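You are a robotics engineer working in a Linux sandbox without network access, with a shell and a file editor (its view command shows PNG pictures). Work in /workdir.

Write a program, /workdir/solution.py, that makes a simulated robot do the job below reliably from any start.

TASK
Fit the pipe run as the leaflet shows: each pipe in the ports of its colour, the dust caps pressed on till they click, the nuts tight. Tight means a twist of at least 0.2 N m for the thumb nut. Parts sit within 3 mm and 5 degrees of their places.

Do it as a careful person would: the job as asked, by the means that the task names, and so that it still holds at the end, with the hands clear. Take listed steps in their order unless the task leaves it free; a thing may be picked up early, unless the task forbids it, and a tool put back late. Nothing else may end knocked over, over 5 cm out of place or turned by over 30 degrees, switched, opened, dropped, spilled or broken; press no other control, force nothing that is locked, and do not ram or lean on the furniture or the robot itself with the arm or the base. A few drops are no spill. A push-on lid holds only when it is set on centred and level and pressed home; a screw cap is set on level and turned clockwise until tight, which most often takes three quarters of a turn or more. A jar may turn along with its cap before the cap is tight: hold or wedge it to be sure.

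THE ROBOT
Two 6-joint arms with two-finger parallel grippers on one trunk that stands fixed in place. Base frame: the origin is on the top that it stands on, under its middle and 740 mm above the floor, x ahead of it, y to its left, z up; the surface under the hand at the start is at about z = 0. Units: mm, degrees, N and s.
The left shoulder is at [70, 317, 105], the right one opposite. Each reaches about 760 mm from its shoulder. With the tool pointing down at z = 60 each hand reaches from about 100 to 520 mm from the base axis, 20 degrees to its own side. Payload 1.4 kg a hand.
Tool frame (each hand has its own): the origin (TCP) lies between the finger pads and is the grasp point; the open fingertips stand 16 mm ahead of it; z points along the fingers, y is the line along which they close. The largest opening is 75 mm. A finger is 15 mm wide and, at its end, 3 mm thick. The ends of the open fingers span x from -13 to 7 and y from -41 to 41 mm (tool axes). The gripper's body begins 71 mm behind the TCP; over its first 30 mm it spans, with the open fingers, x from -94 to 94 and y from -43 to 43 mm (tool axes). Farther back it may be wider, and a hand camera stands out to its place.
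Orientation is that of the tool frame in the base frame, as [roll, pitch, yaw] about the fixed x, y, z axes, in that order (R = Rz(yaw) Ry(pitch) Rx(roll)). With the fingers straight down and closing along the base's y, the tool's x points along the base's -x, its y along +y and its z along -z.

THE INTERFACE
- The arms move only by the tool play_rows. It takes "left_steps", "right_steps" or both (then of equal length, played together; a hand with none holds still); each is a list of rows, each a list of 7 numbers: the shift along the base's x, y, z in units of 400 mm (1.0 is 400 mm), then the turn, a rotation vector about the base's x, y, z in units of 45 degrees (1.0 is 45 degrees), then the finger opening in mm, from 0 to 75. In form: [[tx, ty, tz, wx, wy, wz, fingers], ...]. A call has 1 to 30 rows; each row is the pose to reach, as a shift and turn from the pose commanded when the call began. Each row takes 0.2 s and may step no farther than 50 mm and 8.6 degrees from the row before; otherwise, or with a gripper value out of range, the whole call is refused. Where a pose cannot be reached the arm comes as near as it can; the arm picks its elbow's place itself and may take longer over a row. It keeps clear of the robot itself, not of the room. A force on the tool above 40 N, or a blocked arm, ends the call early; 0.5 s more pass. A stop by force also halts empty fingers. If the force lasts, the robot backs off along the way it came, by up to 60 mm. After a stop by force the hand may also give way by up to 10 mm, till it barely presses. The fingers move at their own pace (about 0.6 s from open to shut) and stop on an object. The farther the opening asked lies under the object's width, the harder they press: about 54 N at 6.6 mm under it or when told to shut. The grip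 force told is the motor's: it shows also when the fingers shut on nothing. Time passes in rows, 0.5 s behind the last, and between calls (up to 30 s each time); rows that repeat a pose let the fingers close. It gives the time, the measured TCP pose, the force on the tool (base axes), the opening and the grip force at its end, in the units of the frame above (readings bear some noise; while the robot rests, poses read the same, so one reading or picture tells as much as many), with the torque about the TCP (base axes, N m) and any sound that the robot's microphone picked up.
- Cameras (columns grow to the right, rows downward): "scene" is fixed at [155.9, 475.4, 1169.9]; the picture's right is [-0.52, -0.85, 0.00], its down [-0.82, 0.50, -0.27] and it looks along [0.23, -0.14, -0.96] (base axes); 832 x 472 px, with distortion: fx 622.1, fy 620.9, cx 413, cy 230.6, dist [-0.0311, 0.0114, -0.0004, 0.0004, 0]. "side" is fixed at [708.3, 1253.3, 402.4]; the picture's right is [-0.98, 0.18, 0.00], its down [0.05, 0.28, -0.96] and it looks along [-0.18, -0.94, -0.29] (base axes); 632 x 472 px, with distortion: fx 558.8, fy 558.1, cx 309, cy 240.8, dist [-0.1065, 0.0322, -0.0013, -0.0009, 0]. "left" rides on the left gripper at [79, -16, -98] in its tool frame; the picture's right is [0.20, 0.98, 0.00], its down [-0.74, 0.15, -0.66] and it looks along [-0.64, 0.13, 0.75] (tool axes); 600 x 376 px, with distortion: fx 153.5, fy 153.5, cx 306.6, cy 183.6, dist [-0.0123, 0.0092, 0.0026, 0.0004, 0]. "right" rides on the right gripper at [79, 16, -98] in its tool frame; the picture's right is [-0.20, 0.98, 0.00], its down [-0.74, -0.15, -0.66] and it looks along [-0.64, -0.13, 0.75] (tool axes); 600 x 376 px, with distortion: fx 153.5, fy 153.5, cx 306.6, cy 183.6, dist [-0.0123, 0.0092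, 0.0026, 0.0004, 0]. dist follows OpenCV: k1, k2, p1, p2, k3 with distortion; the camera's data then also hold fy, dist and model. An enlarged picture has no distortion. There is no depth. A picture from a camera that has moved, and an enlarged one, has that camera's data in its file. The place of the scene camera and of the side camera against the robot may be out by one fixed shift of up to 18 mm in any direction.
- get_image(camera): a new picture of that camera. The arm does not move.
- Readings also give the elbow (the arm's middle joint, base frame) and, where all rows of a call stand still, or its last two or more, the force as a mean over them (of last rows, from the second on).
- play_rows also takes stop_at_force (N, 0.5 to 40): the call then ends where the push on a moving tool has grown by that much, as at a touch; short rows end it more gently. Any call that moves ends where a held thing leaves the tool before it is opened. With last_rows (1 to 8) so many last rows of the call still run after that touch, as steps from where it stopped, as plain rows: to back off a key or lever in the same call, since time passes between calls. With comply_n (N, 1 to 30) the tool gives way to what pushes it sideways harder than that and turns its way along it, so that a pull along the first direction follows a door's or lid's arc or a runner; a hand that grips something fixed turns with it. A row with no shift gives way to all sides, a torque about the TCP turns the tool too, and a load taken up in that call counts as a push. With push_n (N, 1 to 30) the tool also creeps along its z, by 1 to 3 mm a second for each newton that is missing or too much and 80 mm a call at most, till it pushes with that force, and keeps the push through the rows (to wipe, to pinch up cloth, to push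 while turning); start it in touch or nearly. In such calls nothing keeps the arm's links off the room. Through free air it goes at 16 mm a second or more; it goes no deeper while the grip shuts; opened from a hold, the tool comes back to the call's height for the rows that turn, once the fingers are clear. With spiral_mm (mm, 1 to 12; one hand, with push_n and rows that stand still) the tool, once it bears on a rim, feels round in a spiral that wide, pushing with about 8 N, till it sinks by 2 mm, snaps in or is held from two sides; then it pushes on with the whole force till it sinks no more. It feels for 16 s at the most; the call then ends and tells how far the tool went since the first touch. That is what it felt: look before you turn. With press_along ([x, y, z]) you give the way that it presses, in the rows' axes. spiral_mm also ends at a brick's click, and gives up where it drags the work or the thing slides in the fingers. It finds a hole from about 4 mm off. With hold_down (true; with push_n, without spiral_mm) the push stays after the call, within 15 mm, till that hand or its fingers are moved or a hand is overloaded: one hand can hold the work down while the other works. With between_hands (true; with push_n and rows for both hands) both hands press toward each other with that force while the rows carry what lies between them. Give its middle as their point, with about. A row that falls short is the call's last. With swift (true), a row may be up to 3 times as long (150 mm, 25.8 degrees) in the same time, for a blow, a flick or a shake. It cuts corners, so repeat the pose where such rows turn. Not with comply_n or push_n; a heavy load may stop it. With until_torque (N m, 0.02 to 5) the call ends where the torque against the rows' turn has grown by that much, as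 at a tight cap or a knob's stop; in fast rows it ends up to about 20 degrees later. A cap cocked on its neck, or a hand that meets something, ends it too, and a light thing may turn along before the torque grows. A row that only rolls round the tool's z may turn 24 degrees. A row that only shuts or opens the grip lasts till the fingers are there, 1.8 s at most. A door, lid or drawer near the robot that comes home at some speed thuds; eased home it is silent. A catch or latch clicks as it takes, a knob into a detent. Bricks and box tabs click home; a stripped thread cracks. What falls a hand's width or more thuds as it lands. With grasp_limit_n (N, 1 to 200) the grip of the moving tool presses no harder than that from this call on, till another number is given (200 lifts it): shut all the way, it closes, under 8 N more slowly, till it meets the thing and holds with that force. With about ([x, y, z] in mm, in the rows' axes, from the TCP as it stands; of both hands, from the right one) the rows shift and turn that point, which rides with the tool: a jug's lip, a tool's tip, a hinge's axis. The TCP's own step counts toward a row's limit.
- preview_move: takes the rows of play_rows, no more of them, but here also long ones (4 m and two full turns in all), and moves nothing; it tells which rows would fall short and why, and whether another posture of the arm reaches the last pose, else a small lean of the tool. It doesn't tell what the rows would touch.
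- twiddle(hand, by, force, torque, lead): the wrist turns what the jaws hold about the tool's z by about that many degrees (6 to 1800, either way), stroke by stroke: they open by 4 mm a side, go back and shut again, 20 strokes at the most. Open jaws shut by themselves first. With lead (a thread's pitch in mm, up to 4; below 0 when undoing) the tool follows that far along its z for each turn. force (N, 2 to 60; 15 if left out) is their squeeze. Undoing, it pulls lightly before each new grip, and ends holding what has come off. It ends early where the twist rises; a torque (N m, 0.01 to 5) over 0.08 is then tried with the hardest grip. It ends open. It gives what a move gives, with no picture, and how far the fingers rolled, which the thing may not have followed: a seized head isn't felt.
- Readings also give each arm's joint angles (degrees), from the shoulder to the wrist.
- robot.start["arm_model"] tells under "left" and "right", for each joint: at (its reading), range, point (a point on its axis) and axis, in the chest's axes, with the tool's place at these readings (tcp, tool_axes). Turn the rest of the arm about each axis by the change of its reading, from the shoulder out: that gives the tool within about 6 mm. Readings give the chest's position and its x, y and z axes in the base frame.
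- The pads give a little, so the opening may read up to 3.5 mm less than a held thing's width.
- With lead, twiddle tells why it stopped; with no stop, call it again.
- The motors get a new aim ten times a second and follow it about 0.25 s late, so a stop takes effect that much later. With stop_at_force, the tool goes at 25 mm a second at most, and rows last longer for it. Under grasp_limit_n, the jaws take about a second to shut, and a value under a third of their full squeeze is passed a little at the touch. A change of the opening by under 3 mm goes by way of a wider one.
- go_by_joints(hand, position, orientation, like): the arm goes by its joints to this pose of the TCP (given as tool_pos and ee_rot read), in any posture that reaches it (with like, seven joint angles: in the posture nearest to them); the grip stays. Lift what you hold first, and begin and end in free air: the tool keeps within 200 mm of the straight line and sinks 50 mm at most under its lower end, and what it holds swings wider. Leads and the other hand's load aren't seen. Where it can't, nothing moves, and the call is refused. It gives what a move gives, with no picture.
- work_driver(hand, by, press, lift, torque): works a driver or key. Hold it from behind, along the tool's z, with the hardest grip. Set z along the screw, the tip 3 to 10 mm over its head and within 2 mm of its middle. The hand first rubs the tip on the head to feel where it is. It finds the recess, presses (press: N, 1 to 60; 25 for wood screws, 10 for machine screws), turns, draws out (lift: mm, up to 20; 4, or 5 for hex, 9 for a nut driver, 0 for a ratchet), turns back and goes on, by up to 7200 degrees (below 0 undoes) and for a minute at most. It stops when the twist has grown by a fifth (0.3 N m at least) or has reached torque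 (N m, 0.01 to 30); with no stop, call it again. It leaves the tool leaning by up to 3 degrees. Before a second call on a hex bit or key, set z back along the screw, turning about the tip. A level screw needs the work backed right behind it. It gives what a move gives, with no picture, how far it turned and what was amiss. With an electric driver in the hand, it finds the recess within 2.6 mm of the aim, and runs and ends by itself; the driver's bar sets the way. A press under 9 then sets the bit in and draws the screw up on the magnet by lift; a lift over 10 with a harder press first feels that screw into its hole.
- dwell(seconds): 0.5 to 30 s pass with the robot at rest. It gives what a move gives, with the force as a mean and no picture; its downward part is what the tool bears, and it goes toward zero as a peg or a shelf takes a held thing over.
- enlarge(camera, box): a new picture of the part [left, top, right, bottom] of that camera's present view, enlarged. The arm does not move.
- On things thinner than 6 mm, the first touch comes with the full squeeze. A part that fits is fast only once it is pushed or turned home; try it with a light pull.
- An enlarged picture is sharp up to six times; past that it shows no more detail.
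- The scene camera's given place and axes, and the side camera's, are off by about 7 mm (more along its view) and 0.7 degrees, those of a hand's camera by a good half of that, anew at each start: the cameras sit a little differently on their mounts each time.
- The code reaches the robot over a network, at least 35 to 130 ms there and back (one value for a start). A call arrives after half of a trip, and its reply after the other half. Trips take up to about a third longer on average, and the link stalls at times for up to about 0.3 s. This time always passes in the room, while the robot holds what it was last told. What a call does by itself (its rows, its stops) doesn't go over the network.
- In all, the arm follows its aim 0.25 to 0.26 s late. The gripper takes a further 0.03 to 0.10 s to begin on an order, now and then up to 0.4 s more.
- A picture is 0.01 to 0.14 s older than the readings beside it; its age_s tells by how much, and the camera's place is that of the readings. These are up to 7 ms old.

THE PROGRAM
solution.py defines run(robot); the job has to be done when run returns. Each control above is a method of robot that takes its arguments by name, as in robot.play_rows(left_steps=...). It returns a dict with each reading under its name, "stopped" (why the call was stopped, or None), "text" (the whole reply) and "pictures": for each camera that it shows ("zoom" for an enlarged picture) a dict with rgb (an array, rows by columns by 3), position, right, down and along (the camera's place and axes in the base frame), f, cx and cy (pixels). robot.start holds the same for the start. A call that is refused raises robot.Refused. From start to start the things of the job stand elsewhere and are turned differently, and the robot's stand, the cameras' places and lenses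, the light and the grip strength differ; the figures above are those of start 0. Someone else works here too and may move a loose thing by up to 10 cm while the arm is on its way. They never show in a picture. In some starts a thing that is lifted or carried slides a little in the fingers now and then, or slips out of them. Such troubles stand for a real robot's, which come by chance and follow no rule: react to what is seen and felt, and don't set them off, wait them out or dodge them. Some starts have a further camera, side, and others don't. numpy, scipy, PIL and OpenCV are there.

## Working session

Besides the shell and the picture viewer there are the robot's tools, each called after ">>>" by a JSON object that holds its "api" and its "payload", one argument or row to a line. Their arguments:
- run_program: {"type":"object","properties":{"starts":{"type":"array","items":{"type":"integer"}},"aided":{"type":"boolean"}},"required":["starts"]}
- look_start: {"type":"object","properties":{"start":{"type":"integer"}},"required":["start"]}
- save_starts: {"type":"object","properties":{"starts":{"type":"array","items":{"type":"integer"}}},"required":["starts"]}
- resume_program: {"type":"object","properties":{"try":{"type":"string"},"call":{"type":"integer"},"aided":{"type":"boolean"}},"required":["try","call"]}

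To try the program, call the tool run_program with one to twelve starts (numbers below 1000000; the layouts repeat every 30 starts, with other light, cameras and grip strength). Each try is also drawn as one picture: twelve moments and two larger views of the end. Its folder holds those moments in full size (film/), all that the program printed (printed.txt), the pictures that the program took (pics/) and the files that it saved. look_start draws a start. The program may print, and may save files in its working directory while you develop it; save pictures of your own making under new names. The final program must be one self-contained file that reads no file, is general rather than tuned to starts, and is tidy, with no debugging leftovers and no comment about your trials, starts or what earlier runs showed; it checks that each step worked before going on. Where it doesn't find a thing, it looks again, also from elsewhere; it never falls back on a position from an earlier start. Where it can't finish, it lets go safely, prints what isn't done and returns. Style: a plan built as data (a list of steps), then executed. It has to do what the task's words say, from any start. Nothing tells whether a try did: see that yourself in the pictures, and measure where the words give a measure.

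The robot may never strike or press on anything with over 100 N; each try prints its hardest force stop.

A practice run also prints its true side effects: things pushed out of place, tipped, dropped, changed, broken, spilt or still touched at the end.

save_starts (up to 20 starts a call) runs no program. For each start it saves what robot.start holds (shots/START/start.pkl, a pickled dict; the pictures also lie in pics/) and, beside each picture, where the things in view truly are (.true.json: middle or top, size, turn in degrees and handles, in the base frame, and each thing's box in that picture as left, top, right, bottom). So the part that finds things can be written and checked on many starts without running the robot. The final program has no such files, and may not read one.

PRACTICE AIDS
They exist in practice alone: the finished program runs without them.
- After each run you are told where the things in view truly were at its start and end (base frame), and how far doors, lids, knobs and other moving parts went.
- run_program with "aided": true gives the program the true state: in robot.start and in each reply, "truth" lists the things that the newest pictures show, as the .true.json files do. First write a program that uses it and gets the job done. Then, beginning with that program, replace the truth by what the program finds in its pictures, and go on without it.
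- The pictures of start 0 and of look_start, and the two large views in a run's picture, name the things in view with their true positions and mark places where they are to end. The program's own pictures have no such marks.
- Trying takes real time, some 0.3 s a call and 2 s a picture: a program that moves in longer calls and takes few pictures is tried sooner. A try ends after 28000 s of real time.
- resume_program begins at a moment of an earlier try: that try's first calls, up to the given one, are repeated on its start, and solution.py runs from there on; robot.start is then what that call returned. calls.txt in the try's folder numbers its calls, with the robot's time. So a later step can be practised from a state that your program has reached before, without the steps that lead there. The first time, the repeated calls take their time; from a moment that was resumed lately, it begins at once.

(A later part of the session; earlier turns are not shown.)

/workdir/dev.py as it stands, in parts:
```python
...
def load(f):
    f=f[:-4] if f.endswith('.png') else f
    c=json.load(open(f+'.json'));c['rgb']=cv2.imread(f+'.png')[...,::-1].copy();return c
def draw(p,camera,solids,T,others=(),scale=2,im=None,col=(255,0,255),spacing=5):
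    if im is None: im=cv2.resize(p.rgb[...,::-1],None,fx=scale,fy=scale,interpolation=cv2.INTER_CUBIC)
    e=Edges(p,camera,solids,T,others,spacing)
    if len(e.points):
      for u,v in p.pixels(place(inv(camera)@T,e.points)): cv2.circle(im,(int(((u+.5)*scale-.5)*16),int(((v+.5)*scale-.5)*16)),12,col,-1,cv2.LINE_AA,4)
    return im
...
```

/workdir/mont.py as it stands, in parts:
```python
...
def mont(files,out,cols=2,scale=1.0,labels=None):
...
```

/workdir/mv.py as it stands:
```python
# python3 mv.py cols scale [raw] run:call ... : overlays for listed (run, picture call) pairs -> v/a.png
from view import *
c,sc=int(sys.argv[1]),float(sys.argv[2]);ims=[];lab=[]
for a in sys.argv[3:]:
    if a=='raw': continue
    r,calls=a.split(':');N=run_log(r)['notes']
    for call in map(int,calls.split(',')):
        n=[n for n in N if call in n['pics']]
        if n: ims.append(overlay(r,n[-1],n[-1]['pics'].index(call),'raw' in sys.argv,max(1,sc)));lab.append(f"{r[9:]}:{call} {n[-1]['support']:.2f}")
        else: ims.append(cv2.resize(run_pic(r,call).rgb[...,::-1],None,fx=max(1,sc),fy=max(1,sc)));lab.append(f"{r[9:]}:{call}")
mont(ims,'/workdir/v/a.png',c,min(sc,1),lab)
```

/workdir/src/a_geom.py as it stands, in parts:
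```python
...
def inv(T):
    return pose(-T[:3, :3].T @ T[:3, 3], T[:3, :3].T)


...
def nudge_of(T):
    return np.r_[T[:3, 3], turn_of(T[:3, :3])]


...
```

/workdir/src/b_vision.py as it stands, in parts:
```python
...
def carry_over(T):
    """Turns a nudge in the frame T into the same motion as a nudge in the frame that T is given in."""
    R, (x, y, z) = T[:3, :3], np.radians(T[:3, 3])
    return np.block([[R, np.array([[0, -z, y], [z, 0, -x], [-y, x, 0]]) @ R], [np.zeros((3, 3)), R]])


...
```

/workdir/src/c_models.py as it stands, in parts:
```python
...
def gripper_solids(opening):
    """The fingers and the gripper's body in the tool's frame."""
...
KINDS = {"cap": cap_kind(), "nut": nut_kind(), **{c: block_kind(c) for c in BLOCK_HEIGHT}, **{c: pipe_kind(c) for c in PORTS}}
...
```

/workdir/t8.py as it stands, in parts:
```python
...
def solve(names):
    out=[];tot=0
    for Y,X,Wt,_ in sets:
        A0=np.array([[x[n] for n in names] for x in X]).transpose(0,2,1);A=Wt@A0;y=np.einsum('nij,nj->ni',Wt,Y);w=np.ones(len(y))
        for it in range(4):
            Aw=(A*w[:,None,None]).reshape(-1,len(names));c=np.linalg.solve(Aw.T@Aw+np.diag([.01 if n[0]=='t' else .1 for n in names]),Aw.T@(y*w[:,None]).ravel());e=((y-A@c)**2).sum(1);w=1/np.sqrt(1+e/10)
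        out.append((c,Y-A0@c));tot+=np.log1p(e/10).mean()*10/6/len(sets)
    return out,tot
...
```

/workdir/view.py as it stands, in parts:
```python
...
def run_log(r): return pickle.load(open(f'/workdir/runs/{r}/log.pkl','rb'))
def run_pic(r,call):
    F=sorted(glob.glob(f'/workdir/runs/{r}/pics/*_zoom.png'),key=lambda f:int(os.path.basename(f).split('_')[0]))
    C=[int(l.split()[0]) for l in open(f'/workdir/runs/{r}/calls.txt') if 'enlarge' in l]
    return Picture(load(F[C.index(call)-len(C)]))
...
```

```bash
cd /workdir; sed -n '/^\[49[0-9] /,/^\[531 /p' runs/011_start5/log.txt | cut -c1-200 | head -30;  sed -n '/^\[57[5-9] /,/^\[60[5-9] /p' runs/011_start5/log.txt | cut -c1-200 | grep -v "^.*step" | head -24
```

```text
[491 690s] hold across 0.52 sup 0.70 [-0.35  0.04  0.41 -0.14  0.19  0.02] 
[491 690s] correct l green pipe pic [491] ok sup 0.69 n 71 moved [-0.1  0.   0.2 -0.4  0.  -0. ] at [291. -20.  97.]
[492 690s] correct l base plate pic [492] ok sup 0.69 n 352 moved [-0.1 -0.  -0.2 -0.1  0.  -0. ] at [305. -20.   0.]
[493 692s] step 15.85 miss [-0.08 -0.6  16.91 -0.09  0.3  14.6 ] lag [-0.31 -1.54  0.5  -0.51  0.49  0.29] F [ 5.5 -5.3  1.3] push -10.27
[494 693s] step 15.76 miss [ 0.    0.06 16.89 -0.    0.43 14.63] lag [-0.3  -1.58  0.47 -0.5   0.41 -0.67] F [ 5.1 -5.1  0.3] push -10.44
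[495 694s] step 15.76 miss [ 0.65  0.17 17.02  0.64 -0.75 14.95] lag [-0.19 -1.64  0.52 -0.47 -0.66 -0.61] F [ 4.5 -4.   1.2] push -10.68
[496 695s] step 15.99 miss [ 0.62 -0.46 17.01  0.61  0.28 14.92] lag [-0.19 -1.72  0.56 -0.47  0.69  0.45] F [ 4.2 -5.   0.4] push -11.05
[497 696s] step 15.97 miss [ 0.35 -0.2  17.26  0.34  0.5  15.03] lag [-0.19 -1.75  0.57 -0.46  0.7  -0.73] F [ 3.3 -4.2  0. ] push -11.18
[498 698s] step 14.14 miss [ 0.49 -0.11 16.58  0.48 -0.77 14.04] lag [-0.12  0.72  0.52 -0.44  0.51 -0.67] F [0.6 1.8 0.8] push -0.35
[499 699s] step 13.31 miss [ 0.52 -0.08 16.26  0.51 -0.74 13.72] lag [-0.12  0.91  0.53 -0.47  0.6   0.72] F [-1.   2.4  0.6] push 0.46
[500 700s] step 12.99 miss [ 1.09 -0.4  15.93  1.08  0.92 13.89] lag [-0.12  1.08  0.59 -0.43  0.7   0.47] F [0.1 0.  1.9] push 1.24
[501 701s] step 12.91 miss [ 2.11  0.91 15.41  2.1   0.86 14.25] lag [-0.12  1.24  0.65 -0.18  0.79 -0.59] F [0.3 0.3 2.3] push 1.94
[502 703s] step 12.83 miss [ 1.18  0.3  14.1   1.17  0.07 11.11] lag [-0.12  1.11  0.67  0.73  0.88 -0.47] F [-0.9  1.7  1.1] push 1.35
[503 704s] step 10.60 miss [ 1.15  0.28 14.03  1.13  0.05 10.97] lag [-0.12  1.26  0.74  0.77  0.96  0.64] F [-0.3  0.   1.8] push 2.00
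[504 705s] step 10.50 miss [ 0.88  0.05 13.12  0.85 -0.05  9.24] lag [-0.12  1.23  0.8   0.48  1.03  0.66] F [-0.3  0.6  2.3] push 1.90
[505 706s] step 9.18 miss [ 0.41 -0.43 12.58  0.38 -0.19  8.06] lag [-0.12  1.32  0.8   0.47  1.09  0.44] F [-2.6  3.   2.8] push 2.28
[506 708s] step 8.32 miss [ 0.9   0.06 12.33  0.87  0.24  8.21] lag [-0.11  1.47  0.87 -0.55  1.11 -0.64] F [-1.5  2.2  4. ] push 2.94
[507 709s] step 8.27 miss [ 1.1   0.14 12.19  1.08  0.24  8.15] lag [-0.09  1.6   0.96 -0.43  0.51 -0.51] F [ 1.  -0.3  6.4] push 3.49
[508 710s] step 8.17 miss [ 1.1   0.14 12.19  1.08  0.24  8.15] lag [-0.09  1.74  1.06 -0.43  0.57 -0.51] F [-2.1  1.5  5.1] push 4.10
[509 711s] step 8.17 miss [ 1.1   0.16 12.17  1.07  0.21  8.12] lag [-0.09  1.87  1.15 -0.43  0.63 -0.5 ] F [-0.2 -0.6  7.2] push 4.69
[509 711s] ON RIM [0. 0.] [ 1.1   0.16 12.17  1.07  0.21  8.12]
[510 711s] hold across 5.68 sup 0.71 [-0.14 -0.03  2.09  0.   -1.41 -0.06] SLID
[510 711s] correct l green pipe pic [510] ok sup 0.70 n 67 moved [ 0.1  0.   0.1  0.  -0.1 -0. ] at [291. -22.  94.]
[511 711s] correct l base plate pic [511] ok sup 0.69 n 392 moved [ 0.  -0.1 -0.9 -0.1  0.   0. ] at [305. -20.  -1.]
[513 713s] hold across 0.90 sup 0.68 [-0.09  0.06 -0.29  0.07  0.2   0.06] 
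[513 713s] correct l green pipe pic [513] ok sup 0.69 n 69 moved [-0.1  0.  -0.2  0.1  0.2  0. ] at [289. -19.  98.]
[514 713s] correct l base plate pic [514] ok sup 0.71 n 335 moved [-0.1  0.5  0.4  0.   0.1 -0. ] at [306. -20.   1.]
[515 715s] step 16.76 miss [-0.07  0.48 18.16 -0.08  1.61 15.65] lag [-0.23 -0.47 -0.57 -0.49  0.48 -0.91] F [ 0.9  1.1 -1.5] push -5.58
[516 716s] step 16.90 miss [-0.01  0.96 18.18 -0.02  0.55 15.73] lag [-0.23 -0.52 -0.57  0.59 -0.78 -0.83] F [ 0.9  1.1 -2. ] push -5.82
[517 717s] step 16.96 miss [-1.01 -0.44 18.7  -1.03  0.19 15.18] lag [-0.2  -0.58 -0.55  0.36 -0.97  0.44] F [-0.6  2.  -2.4] push -6.11
[575 778s] hold across 3.71 sup 0.68 [ 0.4  -0.15  0.64  0.08 -1.06 -0.14] SLID
[575 778s] correct l green pipe pic [575] ok sup 0.70 n 65 moved [ 0. -0. -0.  0. -0. -0.] at [289. -18. 100.]
[576 778s] correct l base plate pic [576] ok sup 0.72 n 328 moved [-0.2  0.2  0.5  0.   0.  -0.1] at [306. -20.   1.]
[591 797s] lower [-1.56 -1.89  3.02 -1.59  0.57 -0.44] push -8.76
[592 798s] press 3 [-2.22 -3.13  1.79 -2.25 -0.58 -2.07] F [-1.4  2.7  3.2] push 2.36 []
[593 799s] press 6 [-1.2  -2.93  1.23 -1.22 -0.33 -1.55] F [ 2.  -2.6  8.9] push 5.27 []
[594 801s] press 10 [-0.9  -3.17  0.8  -0.93 -0.55 -1.63] F [-0.2  0.1 11.7] push 9.27 []
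[598 805s] correct l base plate pic [598] ok sup 0.71 n 300 moved [ 0.2 -0.1  0.1 -0.1 -0.   0. ] at [305. -20.   0.]
[599 805s] correct l green pipe pic [599] ok sup 0.65 n 100 moved [ 0.1 -0.5  2.8  0.1 -0.9  0.7] at [290. -20.  84.]
[599 805s] SEATED green pipe [0.4  4.81]
[600 807s] grasp miss [ 0.31 -1.67 -2.92] push -11.02
[601 809s] grasp miss [-0.66 -0.66  1.01] push -10.02
[602 810s] closed 10.80 50.40 off [ 0.55  0.    1.1   0.01 -0.26  0.  ]
[603 812s] press 3 [ 1.21 -3.19 -0.42  1.15  0.7   4.13] F [ 0.9 -0.2  4.3] push 1.96 []
[604 813s] press 6 [ 2.03 -2.98 -1.    1.96  0.93  4.36] F [ 1.1 -0.8  9.2] push 5.22 []
[605 814s] press 10 [ 2.24 -3.44 -1.78  2.16  0.54  3.79] F [ 0.   1.8 10.4] push 9.13 []
```

```bash
cd /workdir; sed -n '/SNAP 1 /,/^\[120 /p' runs/011_start1/log.txt | cut -c1-185; python3 - <<'E'
import pickle,numpy as np
np.set_printoptions(precision=1,suppress=True,linewidth=200)
for r,a,b in (('011_start1',113,126),('011_start7',135,146)):
  for p in pickle.load(open(f'/workdir/runs/{r}/log.pkl','rb'))['plays']:
    if a<=p['call']<=b: print(p['call'],p['q'],p['aim']-p['q'],p['T'][:3,3],p['force'])
E
grep -n "carry" runs/011_start7/log.txt | tail -2; python3 mv.py 3 0.85 011_start1:119,135,151 011_start7:140,143,158
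```

```text
[115 161s] SNAP 1 dust cap
[115 161s] plan dust cap direct left 4.27 relay None
[115 161s] carry left [0. 0. 0.] [ 0.   0.  20.5] from [133. -95.  -0.] to [362. 130.  33.]
[119 172s] shows dust cap (0.57 1.00) (0.00 1.00)
[119 172s] correct l dust cap pic [119] ok sup 0.59 n 78 moved [-2.8 -0.9  0.5 -0.2 -0.   0.1] at [130. -96.   0.]
[120 175s] grasp miss [0.91 2.61 2.76] push 1.08
113 [23.3 23.  88.2 68.6  0.9  3.1] [ 0.  -1.1 -1.5  1.1 -0.   0. ] [357.1 424.7  75.4] [ 0.9  0.3 -3. ]
116 [23.3 23.  88.  68.8  0.9  3.1] [ 0.  -1.  -1.3  1.  -0.   0. ] [357.6 425.1  76.2] [-0.1 -0.7 -3.1]
117 [23.3 22.9 86.2 71.1  0.9  3.1] [ 0.  -1.  -1.4  1.  -0.   0. ] [356.5 424.8  85.1] [-0.8  0.3 -4.2]
118 [-72.9  30.   77.9  69.8  -1.8  79.2] [-0.4  1.3 -0.9 -0.5 -0.4  0.7] [130.8 -96.5  74.4] [-1.4  8.  -2.6]
120 [-73.2  32.1  86.3  60.4  -1.   79.8] [-0.6  1.1  1.2 -1.8  0.6  0.5] [131.9 -92.6  23.2] [1.8 0.1 5.9]
121 [-73.2  32.1  86.3  60.4  -1.   79.9] [-0.3  1.6  0.5 -2.4 -1.1  0.8] [131.8 -92.3  22.9] [0.1 0.  6.4]
122 [-73.2  32.1  86.4  60.3  -1.   80. ] [-0.3  2.   0.5 -3.  -1.6  1. ] [131.7 -92.6  22.9] [0.1 5.6 5.3]
123 [-73.2  32.1  86.4  60.2  -1.2  80. ] [-0.3  2.4  0.4 -3.5 -1.9  1.3] [131.1 -92.7  22.8] [0.9 3.1 6.2]
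124 [-73.2  32.1  86.4  60.2  -1.4  80.1] [-0.3  2.7  0.4 -4.2 -2.   1.4] [130.6 -92.9  22.5] [-0.2  9.3  7.6]
125 [-73.2  32.4  86.1  58.9  -2.   80.5] [-0.3  2.4  0.7 -2.8 -1.4  1. ] [ 131.  -100.1   22.4] [-1.4  6.5  7.3]
126 [-73.2  32.1  81.7  64.6  -2.9  80.7] [-0.3 -1.8 -0.9  0.8 -0.5  0.7] [ 128.2 -100.8   44.4] [ 0.9  0.9 -2.7]
136 [24.  27.9 80.  51.9  4.1  1.4] [ 0.3 -1.4 -1.2  0.8  0.4  0.3] [ 449.9 -120.8   80.5] [-0.5 -0.2 -4.2]
137 [54.7 51.6 36.7 68.9  4.6  0.3] [ 0.1  2.3 -3.1  1.6  0.5 -0.5] [351.5 123.3  94.5] [-8.1 -9.8 -4.3]
138 [54.3 52.2 42.7 65.7  4.3  0.7] [-0.5  1.6 -1.6 -0.7 -0.8  0.6] [353.  115.1  61.9] [-0.8 -0.2  1.9]
141 [54.2 52.  42.5 65.7  4.6 -0.3] [-0.5 -1.4 -1.9 -2.6  0.7 -0.5] [351.5 114.4  60.8] [-4.3 -5.3 -3.9]
144 [54.2 52.  42.4 65.7  4.6 -0.1] [-0.3  0.7 -0.4 -5.3 -0.7  1. ] [351.6 114.7  60.5] [-3.3 -5.   1. ]
145 [54.2 52.1 42.2 65.7  4.6  0.4] [-0.3  0.7 -0.2 -7.8 -0.8  1.1] [352.4 114.9  60.4] [-1.4 -1.8  4.1]
146 [54.2 52.1 42.3 65.5  4.6  0.6] [ -0.3   0.9  -0.3 -10.2  -0.5   1.1] [352.7 115.   60. ] [-3.4 -2.6  3.3]
50:[52 66s] carry left [  0. -24.   0.] [-3.66  0.   21.96] from [ 397. -128.   -0.] to [366. 419.  33.]
121:[123 157s] carry right [  0. -20.   0.] [-3.08  0.   21.93] from [ 456. -118.   -0.] to [361. 128.  33.]
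```

View /workdir/v/a.png

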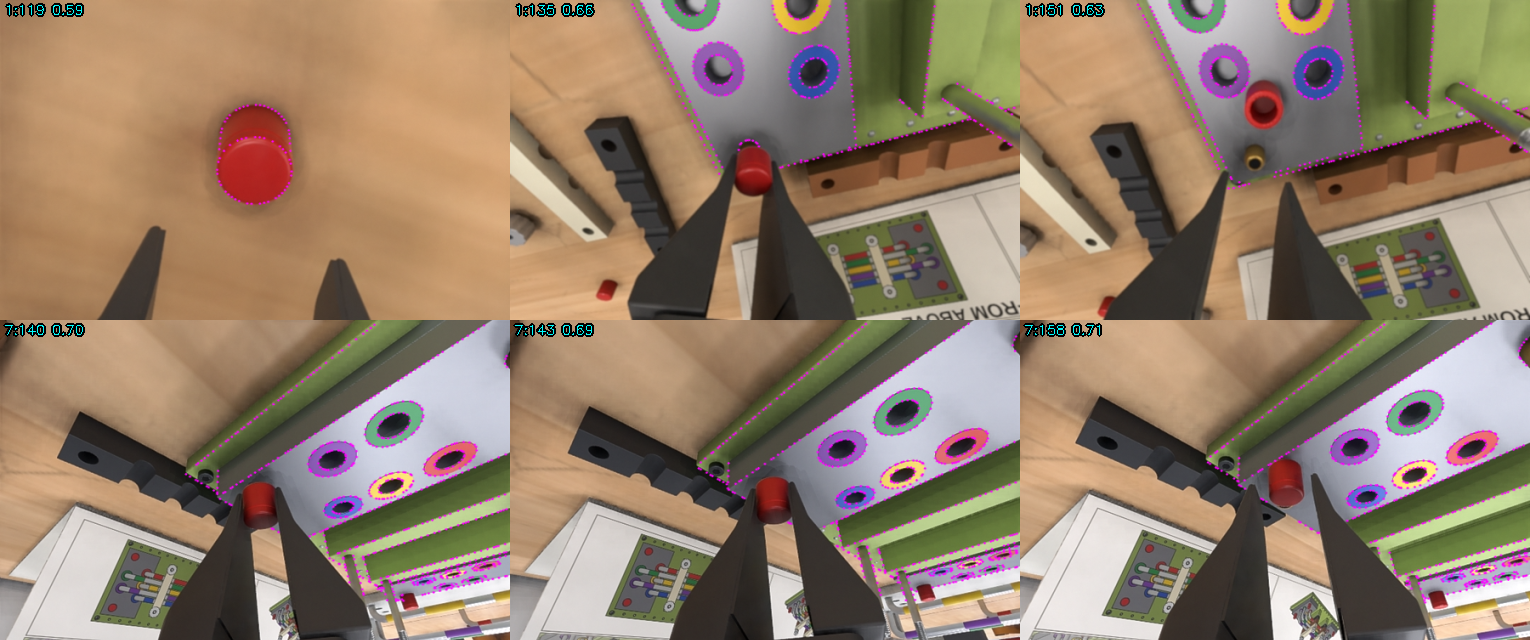

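```bash
cd /workdir; grep -h "fingers pic" runs/011_start*/log.txt | cut -c1-120 | awk '{print $4,$9,$10,$11,$12,$13,$14,$15,$16,$17,$18,$19,$20,$21,$22}' | paste - - | head -16; cat > t23.py <<'E'
from view import *
ims=[];lab=[]
for r,calls in (('011_start1',(127,134,119)),('011_start4',(70,)),('011_start9',(93,)),('011_start7',(135,))):
  for c in calls:
    n=[n for n in run_log(r)['notes'] if c in n['pics']][-1];p=run_pic(r,c)
    im=draw(p,n['camera'],gripper_solids(n['width']),n['tool'],[],1,col=(0,255,0));ims.append(draw(p,n['camera'],KINDS['cap'].solids,n['pose'],[],1,im));lab.append(f'{r} {c}')
mont(ims,'v/a.png',3,.85,lab)
E
python3 t23.py
```

```text
l sup 0.67 n 162 moved [-0.3 -1.4 -4.8 -0.3 -0.2 0.2] at [205. 295.	l sup 0.64 n 134 moved [ 0.1 -0. 0. -0.1 -0.1 -0.1] at [207.
r sup 0.71 n 174 moved [ 3.1 0.5 -1.3 -0.1 -0.2 0.2] at [	r sup 0.74 n 137 moved [-0. 0.1 -0. 0.1 -0.1 0.2] at [ 208.
l sup 0.83 n 161 moved [ 0.5 -1.9 2.7 -0. -0.1 0.1] at [203.	l sup 0.73 n 132 moved [-0. 0. 0.1 0.1 -0.1 0.1] at [202. 298.
r sup 0.77 n 171 moved [-5.2 -2.1 0.8 0. -0.1 0. ] at [	r sup 0.79 n 131 moved [-0.1 0.1 0. 0. -0. 0.1] at [ 88.
l sup 0.76 n 164 moved [ 3. 0. 4.3 -0.2 -0. 0.2] at [209.	l sup 0.79 n 130 moved [ 0. -0. 0.1 -0.1 -0. -0. ] at
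r sup 0.83 n 158 moved [-1.8 -3.6 4.9 -0.1 -0.1 0.2] at [ 213.	r sup 0.71 n 128 moved [ 0.1 0.1 -0. 0.1 -0.1 0.2] at [
l sup 0.78 n 156 moved [ 0.6 -0.6 6.8 0.3 -0.1 -0.2] at [204.	l sup 0.80 n 127 moved [ 0. 0.1 0.1 0.1 -0. 0.1] at [202.
r sup 0.76 n 166 moved [ 2.3 -0.6 -2.1 -0.1 -0.2 0.2] at [	r sup 0.71 n 135 moved [ 0.1 0. -0. 0. -0.1 0.1] at [
l sup 0.74 n 163 moved [-2.5 1.7 4. -0.3 -0.1 0.2] at [205. 300.	l sup 0.78 n 127 moved [-0.1 0. 0.1 0. -0. 0. ] at [202.
r sup 0.80 n 165 moved [ 1.9 3. -1. -0. -0. 0. ] at	r sup 0.79 n 160 moved [ 0. 0. 0. 0.1 -0. 0.1] at [
l sup 0.67 n 168 moved [ 4. -1.5 4.5 -0.2 -0. 0.2] at [204.	l sup 0.57 n 128 moved [ 0.1 0. 0.1 -0. -0. 0. ] at
r sup 0.79 n 169 moved [-4.4 -1.8 1.7 0. -0.2 0. ] at [	r sup 0.77 n 123 moved [ 0. 0. 0. 0. -0.1 0.1] at [
l sup 0.75 n 159 moved [ 1. -5.6 -2.7 0.3 -0.1 -0.2] at [200.	l sup 0.75 n 163 moved [ 0. -0.1 -0. -0.1 -0.1 -0.1] at [202.
r sup 0.78 n 165 moved [-0.3 -2.4 -1.2 -0.2 -0.1 0.1] at [ 208.	r sup 0.61 n 125 moved [ 0.2 -0. -0.1 0. -0.1 0.1] at [
l sup 0.75 n 158 moved [-0.3 -0.9 6. -0. -0. 0. ] at [207.	l sup 0.76 n 125 moved [-0. 0. 0.1 -0. -0. 0. ] at [204.
r sup 0.77 n 170 moved [ 1.6 1.3 -4.6 0. -0. -0.1] at [	r sup 0.76 n 131 moved [-0.1 -0. 0.1 -0. 0. -0.1] at [ 207.
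```

View /workdir/v/a.png

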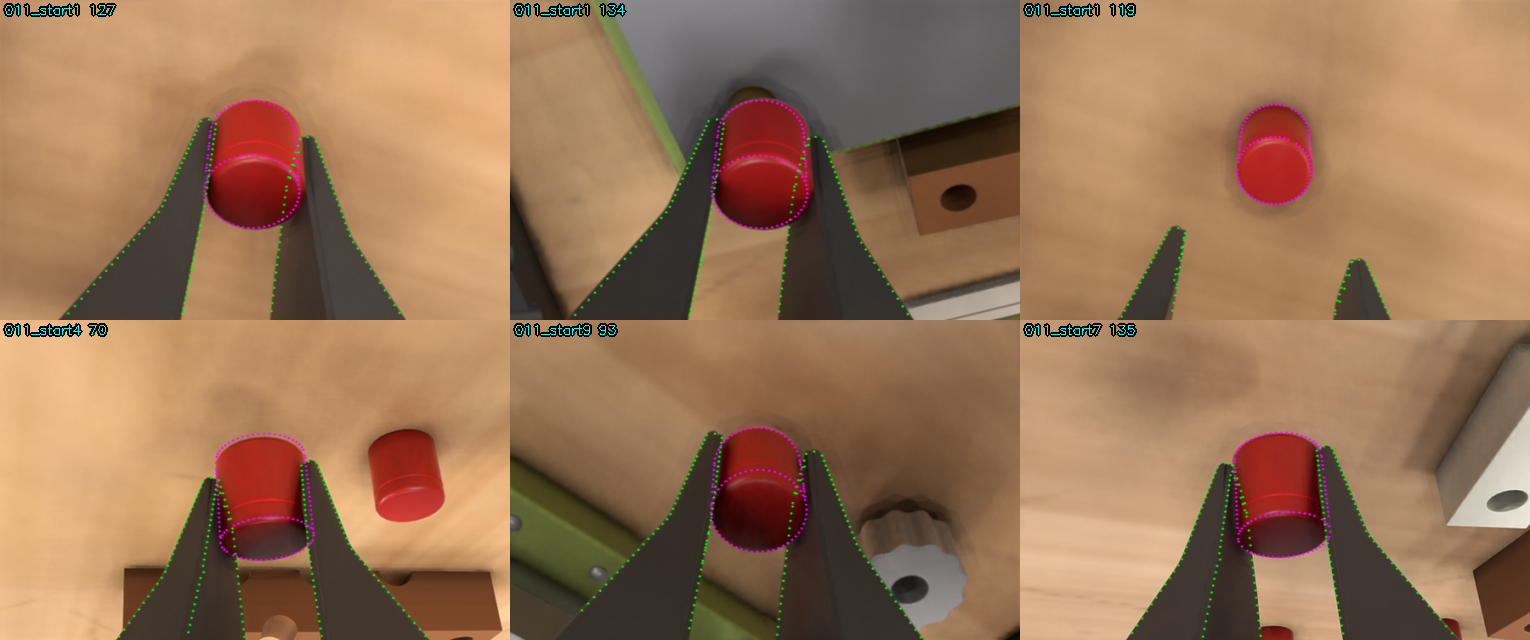

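```bash
cd /workdir; python3 - <<'E'
from view import *
L=[('011_start9',134),('011_start4',70),('011_start7',135),('011_start4',134),('011_start2',606),('011_start4',592),('011_start2',658),('011_start8',604)]
ims=[cv2.resize(run_pic(r,c).rgb[70:330,170:430,::-1],None,fx=1.5,fy=1.5,interpolation=cv2.INTER_CUBIC) for r,c in L]
mont(ims,'v/a.png',4,1,[f'{r[4:]} {c}' for r,c in L])
E
cat t17.py | head -50
```

```text
from view import *
R=('009_start0','009_start2','009_start13','009_start18')
def data(word):
    out=[]
    for r in R:
        for n in run_log(r)['notes']:
            if word in n['kind'] and n['support']>.3 and (n['seen'] or 'nut' in word) and not (r.endswith('18') and 'blue' in n['kind']):
                K=all_kinds();n['p']=run_pic(r,n['pics'][0]);n['o']=[(K[a].solids,T) for a,T in n['others'] if a!='room']+[(gripper_solids(n['width']),n['tool'])];out.append(n)
    return out
def score(D,make,spread):
    return np.mean([fit_body([n['p']],n['camera'],make(n),n['pose'],spread,n['o'],start=n['pose']).support for n in D])
def scan(D,make,P,steps,spread,rounds=2):
    for _ in range(rounds):
        for k in P:
            vals=P[k]+np.arange(-2,3)*steps[k];s=[score(D,lambda n:make(n,{**P,k:v}),spread) for v in vals];P[k]=float(vals[np.argmax(s)]);print(k,vals,np.round(s,3),flush=True)
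def pipe(n,P):
    colour=n['kind'].split()[0];half,height=PORTS[colour][0],pipe_height(colour);B=P['bend']
    marks=np.r_[B-half,-half+P['a'],-half+P['b'],-P['c'],P['c'],half-P['b'],half-P['a'],half-B];S=[]
    for k in range(7):
        band=k%2==1
        if marks[k+1]-marks[k]>1: S.append(Rod((marks[k],0,0),(marks[k+1],0,0),P['rb'] if band else P['r'],RGB[colour] if band else None,1.5 if band else .8,(0,1) if band else ()))
    for end in (-1,1):
        arc=[(end*(half-B+B*np.sin(a)),0,B*(np.cos(a)-1)) for a in np.linspace(0,np.pi/2,5)]
        S+=[Rod(a,b,P['r'],None,.8,()) for a,b in zip(arc,arc[1:])]+[post(end*(half+P['dh']),0,-height,-B,P['r'],None,1.2,(0,))]
    return S
if __name__=='__main__':
  if sys.argv[1]=='pipe':
    D=data('pipe');print(len(D))
    scan(D,pipe,dict(c=25,a=21,b=45,rb=6.2,r=6,bend=18,dh=0),dict(c=1,a=1,b=1,rb=.25,r=.25,bend=2,dh=1),spread_of(3,3,4,2,2,1))
  else:
    D=data('nut')[:14]
    scan(D,lambda n,P:[post(0,0,0,20,P['r'],None,lambda p:1.*(p[:,2]>19)+.3),post(0,0,19,20.05,P['h'],RGB['dark'],2.,(1,))],dict(r=13,h=4),dict(r=.3,h=.15),spread_of(3,3,.1,.1,.1,.1),1)
    D=data('cap')
    scan(D,lambda n,P:[post(0,0,0,P['h'],P['r'],RGB['cap'],1.)],dict(r=9,h=18),dict(r=.2,h=.4),spread_of(3,3,.1,.1,.1,.1),1)
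    D=data('block')
    scan(D,lambda n,P:[block_solids(n['kind'].split()[0])[0]]+[post(x,0,BLOCK_HEIGHT[n['kind'].split()[0]]-1,BLOCK_HEIGHT[n['kind'].split()[0]]+.05,P['r'],.45*np.array(RGB[n['kind'].split()[0]]),1.5,(1,)) for x in (-P['x'],P['x'])],dict(r=4.6,x=56),dict(r=.2,x=.3),spread_of(3,3,3,.5,.5,1),1)
```

View /workdir/v/a.png

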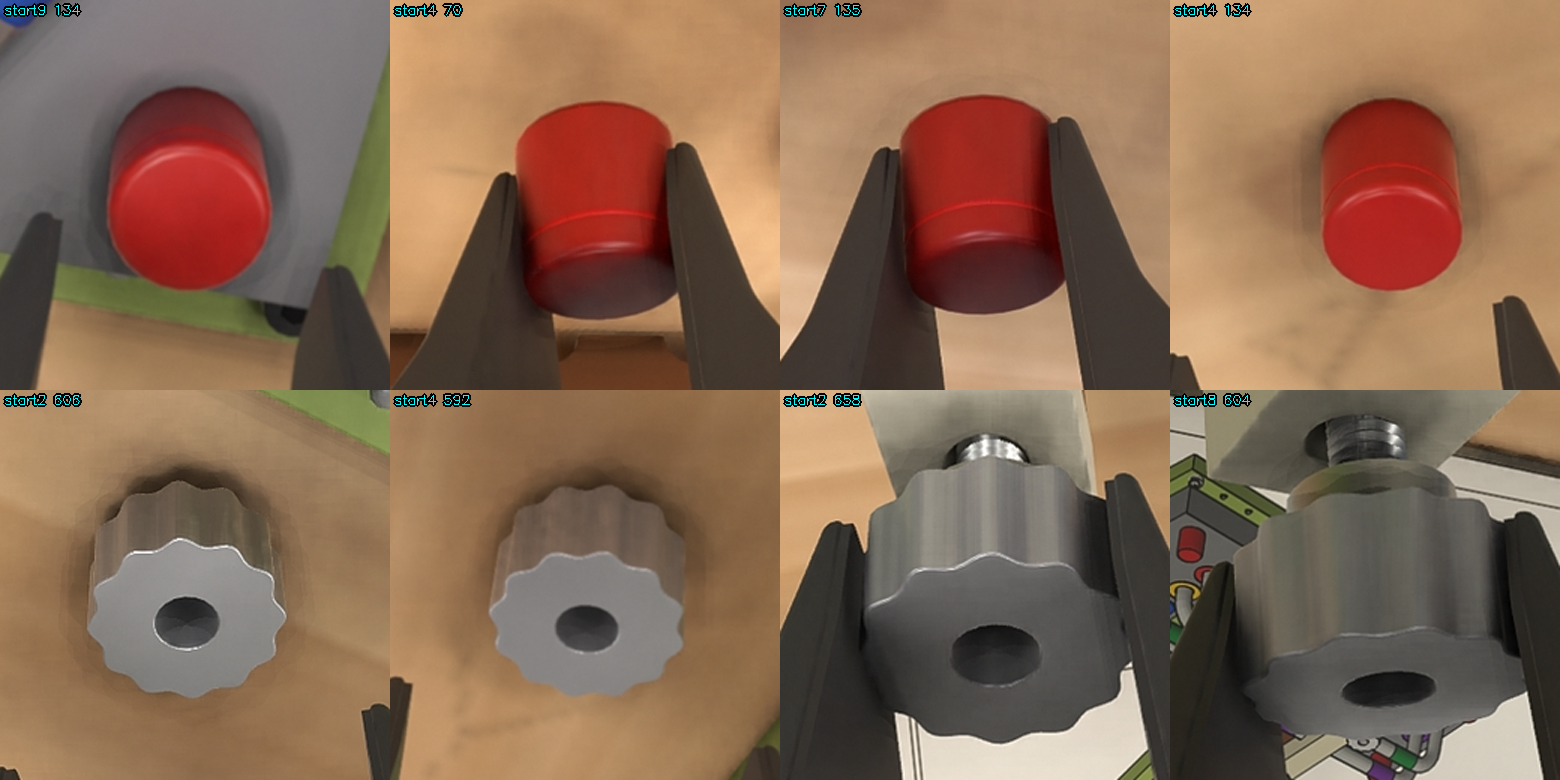

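```bash
cd /workdir; cat > t24.py <<'E'
from view import *
R=[f'011_start{s}' for s in (1,2,4,5,6,7,8,9)]
rows=[]
for r in R:
    last={}
    for n in run_log(r)['notes']:
        if n['kind']=='base plate' and n['tag']=='correct' and n['seen']:
            d=nudge_of(inv(n['guess'])@n['pose']);S=n['spread']
            # express at tool point
            C=carry_over(inv(n['tool'])@n['guess']);dt=C@d;St=C@S@C.T
            far=n['h'] in last and np.linalg.norm(last[n['h']][:3,3]-n['tool'][:3,3])>60
            rows.append((r[9:],n['call'],far,d@np.linalg.solve(S,d)/6,*dt,*np.sqrt(np.diag(St))));last[n['h']]=n['tool']
A=np.array([x[2:] for x in rows],float)
for far in (0,1):
    B=A[A[:,0]==far];print(far,len(B),'chi2 mean/median/90',B[:,1].mean().round(2),np.median(B[:,1]).round(2),np.percentile(B[:,1],90).round(2),'rms',np.sqrt((B[:,2:8]**2).mean(0)),'pred',np.sqrt((B[:,8:]**2).mean(0)))
for x in sorted(rows,key=lambda x:-x[3])[:8]: print(x[:3],np.array(x[3:]).round(1))
# lags in free air after travel, by elbow angle and direction
P=[]
for r in R:
    pl=run_log(r)['plays'];prev={}
    for p in pl:
        if p['h'] in prev and p['T'][2,3]>70 and p['squeeze']<5:
            d=p['q']-prev[p['h']]['q'];P.append((int(r[9:])*2+(p['h']=='left'),*p['q'],*d,*(p['aim']-p['q'])))
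        prev[p['h']]=p
P=np.array(P)
for j in range(6):
    s=''
    for lo,hi in ((20,45),(45,65),(65,90),(90,130)):
        m=(P[:,3]>lo)&(P[:,3]<=hi)
        for sg in (1,-1):
            k=m&(P[:,7+j]*sg>1);s+=f" {P[k,13+j].mean():5.2f}+-{P[k,13+j].std():.2f}({k.sum():3d})" if k.any() else ' -'
        s+=' |'
    print(j+1,s)
for a in np.unique(P[:,0]):
    print(int(a),[[np.median(P[k,13+j]).round(1) if k.any() else None for sg in (1,-1) for k in [(P[:,0]==a)&(P[:,7+j]*sg>1)]] for j in range(6)].__repr__().replace('np.float64',''))
E
python3 t24.py
```

```text
0 216 chi2 mean/median/90 0.42 0.3 0.85 rms [1.68 1.69 2.12 0.36 0.24 0.72] pred [3.63 2.94 3.85 0.56 0.51 0.86]
1 78 chi2 mean/median/90 0.29 0.23 0.56 rms [1.33 1.01 1.18 0.19 0.3  0.19] pred [2.   2.06 1.91 0.4  0.41 0.33]
('8', 544, np.False_) [ 4.   2.1  0.   2.  -0.1  0.  -0.1  0.6  0.6  0.6  0.2  0.2  0.2]
('8', 373, np.False_) [ 1.9 -1.3 -0.7  0.   0.1 -0.2  0.1  0.5  0.5  0.6  0.2  0.2  0.2]
('2', 490, np.False_) [ 1.9 -1.5 -0.3  1.2  0.1 -0.2  0.   0.7  0.7  0.7  0.2  0.4  0.2]
('8', 512, np.False_) [ 1.8 -1.2  0.8  0.1  0.  -0.2  0.1  0.6  0.6  0.6  0.2  0.2  0.2]
('1', 132, np.True_) [ 1.6  0.4 -1.8 -4.3 -0.2 -0.4 -0.3  2.   2.   1.6  0.4  0.4  0.3]
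('4', 586, np.False_) [ 1.5 -1.   0.5 -0.  -0.1 -0.2  0.   0.6  0.6  0.5  0.2  0.2  0.1]
('6', 449, np.False_) [ 1.5 -1.3 -0.1 -0.4  0.1 -0.1  0.2  0.5  0.5  0.6  0.2  0.2  0.1]
('8', 147, np.False_) [ 1.3  0.9  0.3  0.7 -0.1  0.3  0.   0.6  0.6  0.7  0.2  0.2  0.2]
1   0.53+-0.00(  1) -0.08+-0.05(  2) |  0.31+-0.24(  4) -0.17+-0.13( 12) |  0.54+-0.31( 47) -0.44+-0.30( 44) |  0.53+-0.31( 64) -0.53+-0.33( 72) |
2   1.31+-0.43(  6) - |  1.37+-0.37( 14) -1.71+-0.00(  1) |  0.60+-0.45( 73) -0.21+-0.55( 23) |  0.70+-0.25( 31) -0.58+-0.39(116) |
3  - -1.31+-0.87( 12) | - -1.15+-0.62( 30) |  0.74+-0.43( 15) -1.03+-0.44(138) |  0.82+-0.23(111) -1.10+-0.37( 93) |
4   1.15+-0.46(  9) -0.91+-0.00(  1) |  0.86+-0.41( 16) -0.55+-0.40( 11) |  0.77+-0.37(120) -0.60+-0.38( 33) |  0.76+-0.31(108) -0.77+-0.32( 86) |
5  - -0.50+-0.00(  1) |  0.57+-0.45(  5) -0.52+-0.11(  4) |  1.01+-0.30( 52) -1.06+-0.38( 50) |  0.69+-0.26( 67) -0.55+-0.43( 54) |
6   0.69+-0.00(  1) -0.64+-0.19(  4) |  0.71+-0.21(  6) -0.76+-0.47(  8) |  1.00+-0.69( 54) -0.74+-0.39( 66) |  0.74+-0.41( 89) -0.68+-0.48( 53) |
2 [[(0.4), (-1.1)], [(0.4), (-0.5)], [(0.9), (-1.2)], [(0.9), (-1.0)], [(1.2), (-0.5)], [(1.3), (-0.2)]]
3 [[(0.6), (-0.5)], [(0.4), (-0.4)], [(0.7), (-0.9)], [(0.8), (-0.9)], [(0.9), (-1.0)], [(1.0), (-0.8)]]
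4 [[(0.4), (-0.4)], [(0.9), (-0.8)], [(1.0), (-1.0)], [(0.6), (-0.9)], [(0.9), (-0.6)], [(0.6), (-0.8)]]
5 [[(0.6), (-0.5)], [(0.8), (-0.5)], [(0.9), (-1.2)], [(0.9), (0.0)], [(0.7), (-1.1)], [(0.8), (-0.9)]]
8 [[(0.6), (-0.3)], [(0.7), (-0.6)], [(0.9), (-1.2)], [(0.8), (-0.9)], [(0.7), (-1.0)], [(0.5), (-0.6)]]
9 [[(0.7), (-0.2)], [(0.5), (-0.5)], [(0.9), (-1.3)], [(0.8), (-0.7)], [(0.6), (-1.0)], [(0.7), (-0.9)]]
10 [[(0.4), (-0.4)], [(0.6), (-0.6)], [(0.8), (-1.1)], [(0.9), (-0.8)], [(0.9), (-0.7)], [(0.7), (-0.4)]]
11 [[(0.4), (-0.2)], [(0.5), (-0.7)], [(0.9), (-1.0)], [(0.6), (-0.6)], [(0.9), (-0.7)], [(0.7), (-0.5)]]
12 [[(0.5), (-0.4)], [(1.0), (-0.4)], [(0.8), (-0.8)], [(0.6), (-0.7)], [(0.7), (-0.6)], [(0.6), (-0.6)]]
13 [[(0.5), (-0.3)], [(1.0), (-0.4)], [(0.8), (-1.3)], [(0.9), (-0.7)], [(0.7), (-0.4)], [(0.8), (-0.7)]]
14 [[(0.3), (-0.3)], [(0.6), (-0.1)], [(0.7), (-1.1)], [(0.9), (-0.9)], [(1.3), (-0.8)], [(0.5), (-0.4)]]
15 [[(0.6), (-0.1)], [(0.5), (-0.4)], [(0.9), (-1.0)], [(0.9), (-1.0)], [(0.8), (-1.2)], [(0.7), (-0.7)]]
16 [[(0.5), (-0.9)], [(0.6), (-0.6)], [(0.9), (-1.2)], [(1.0), (-0.9)], [(0.9), (-0.6)], [(0.9), (-0.8)]]
17 [[(0.5), (-0.3)], [(0.8), (-0.5)], [(0.7), (-1.3)], [(0.9), (-0.6)], [(0.6), (-0.5)], [(0.8), (-0.8)]]
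18 [[(0.7), (-0.4)], [(0.1), (-0.6)], [(1.0), (-0.5)], [(0.2), (-0.9)], [(1.0), (-0.8)], [(0.5), (-1.0)]]
19 [[(0.8), (-0.4)], [(0.2), (-0.3)], [(0.5), (-0.7)], [(1.1), (-0.7)], [(0.8), (-1.1)], [(0.9), (-0.7)]]
```

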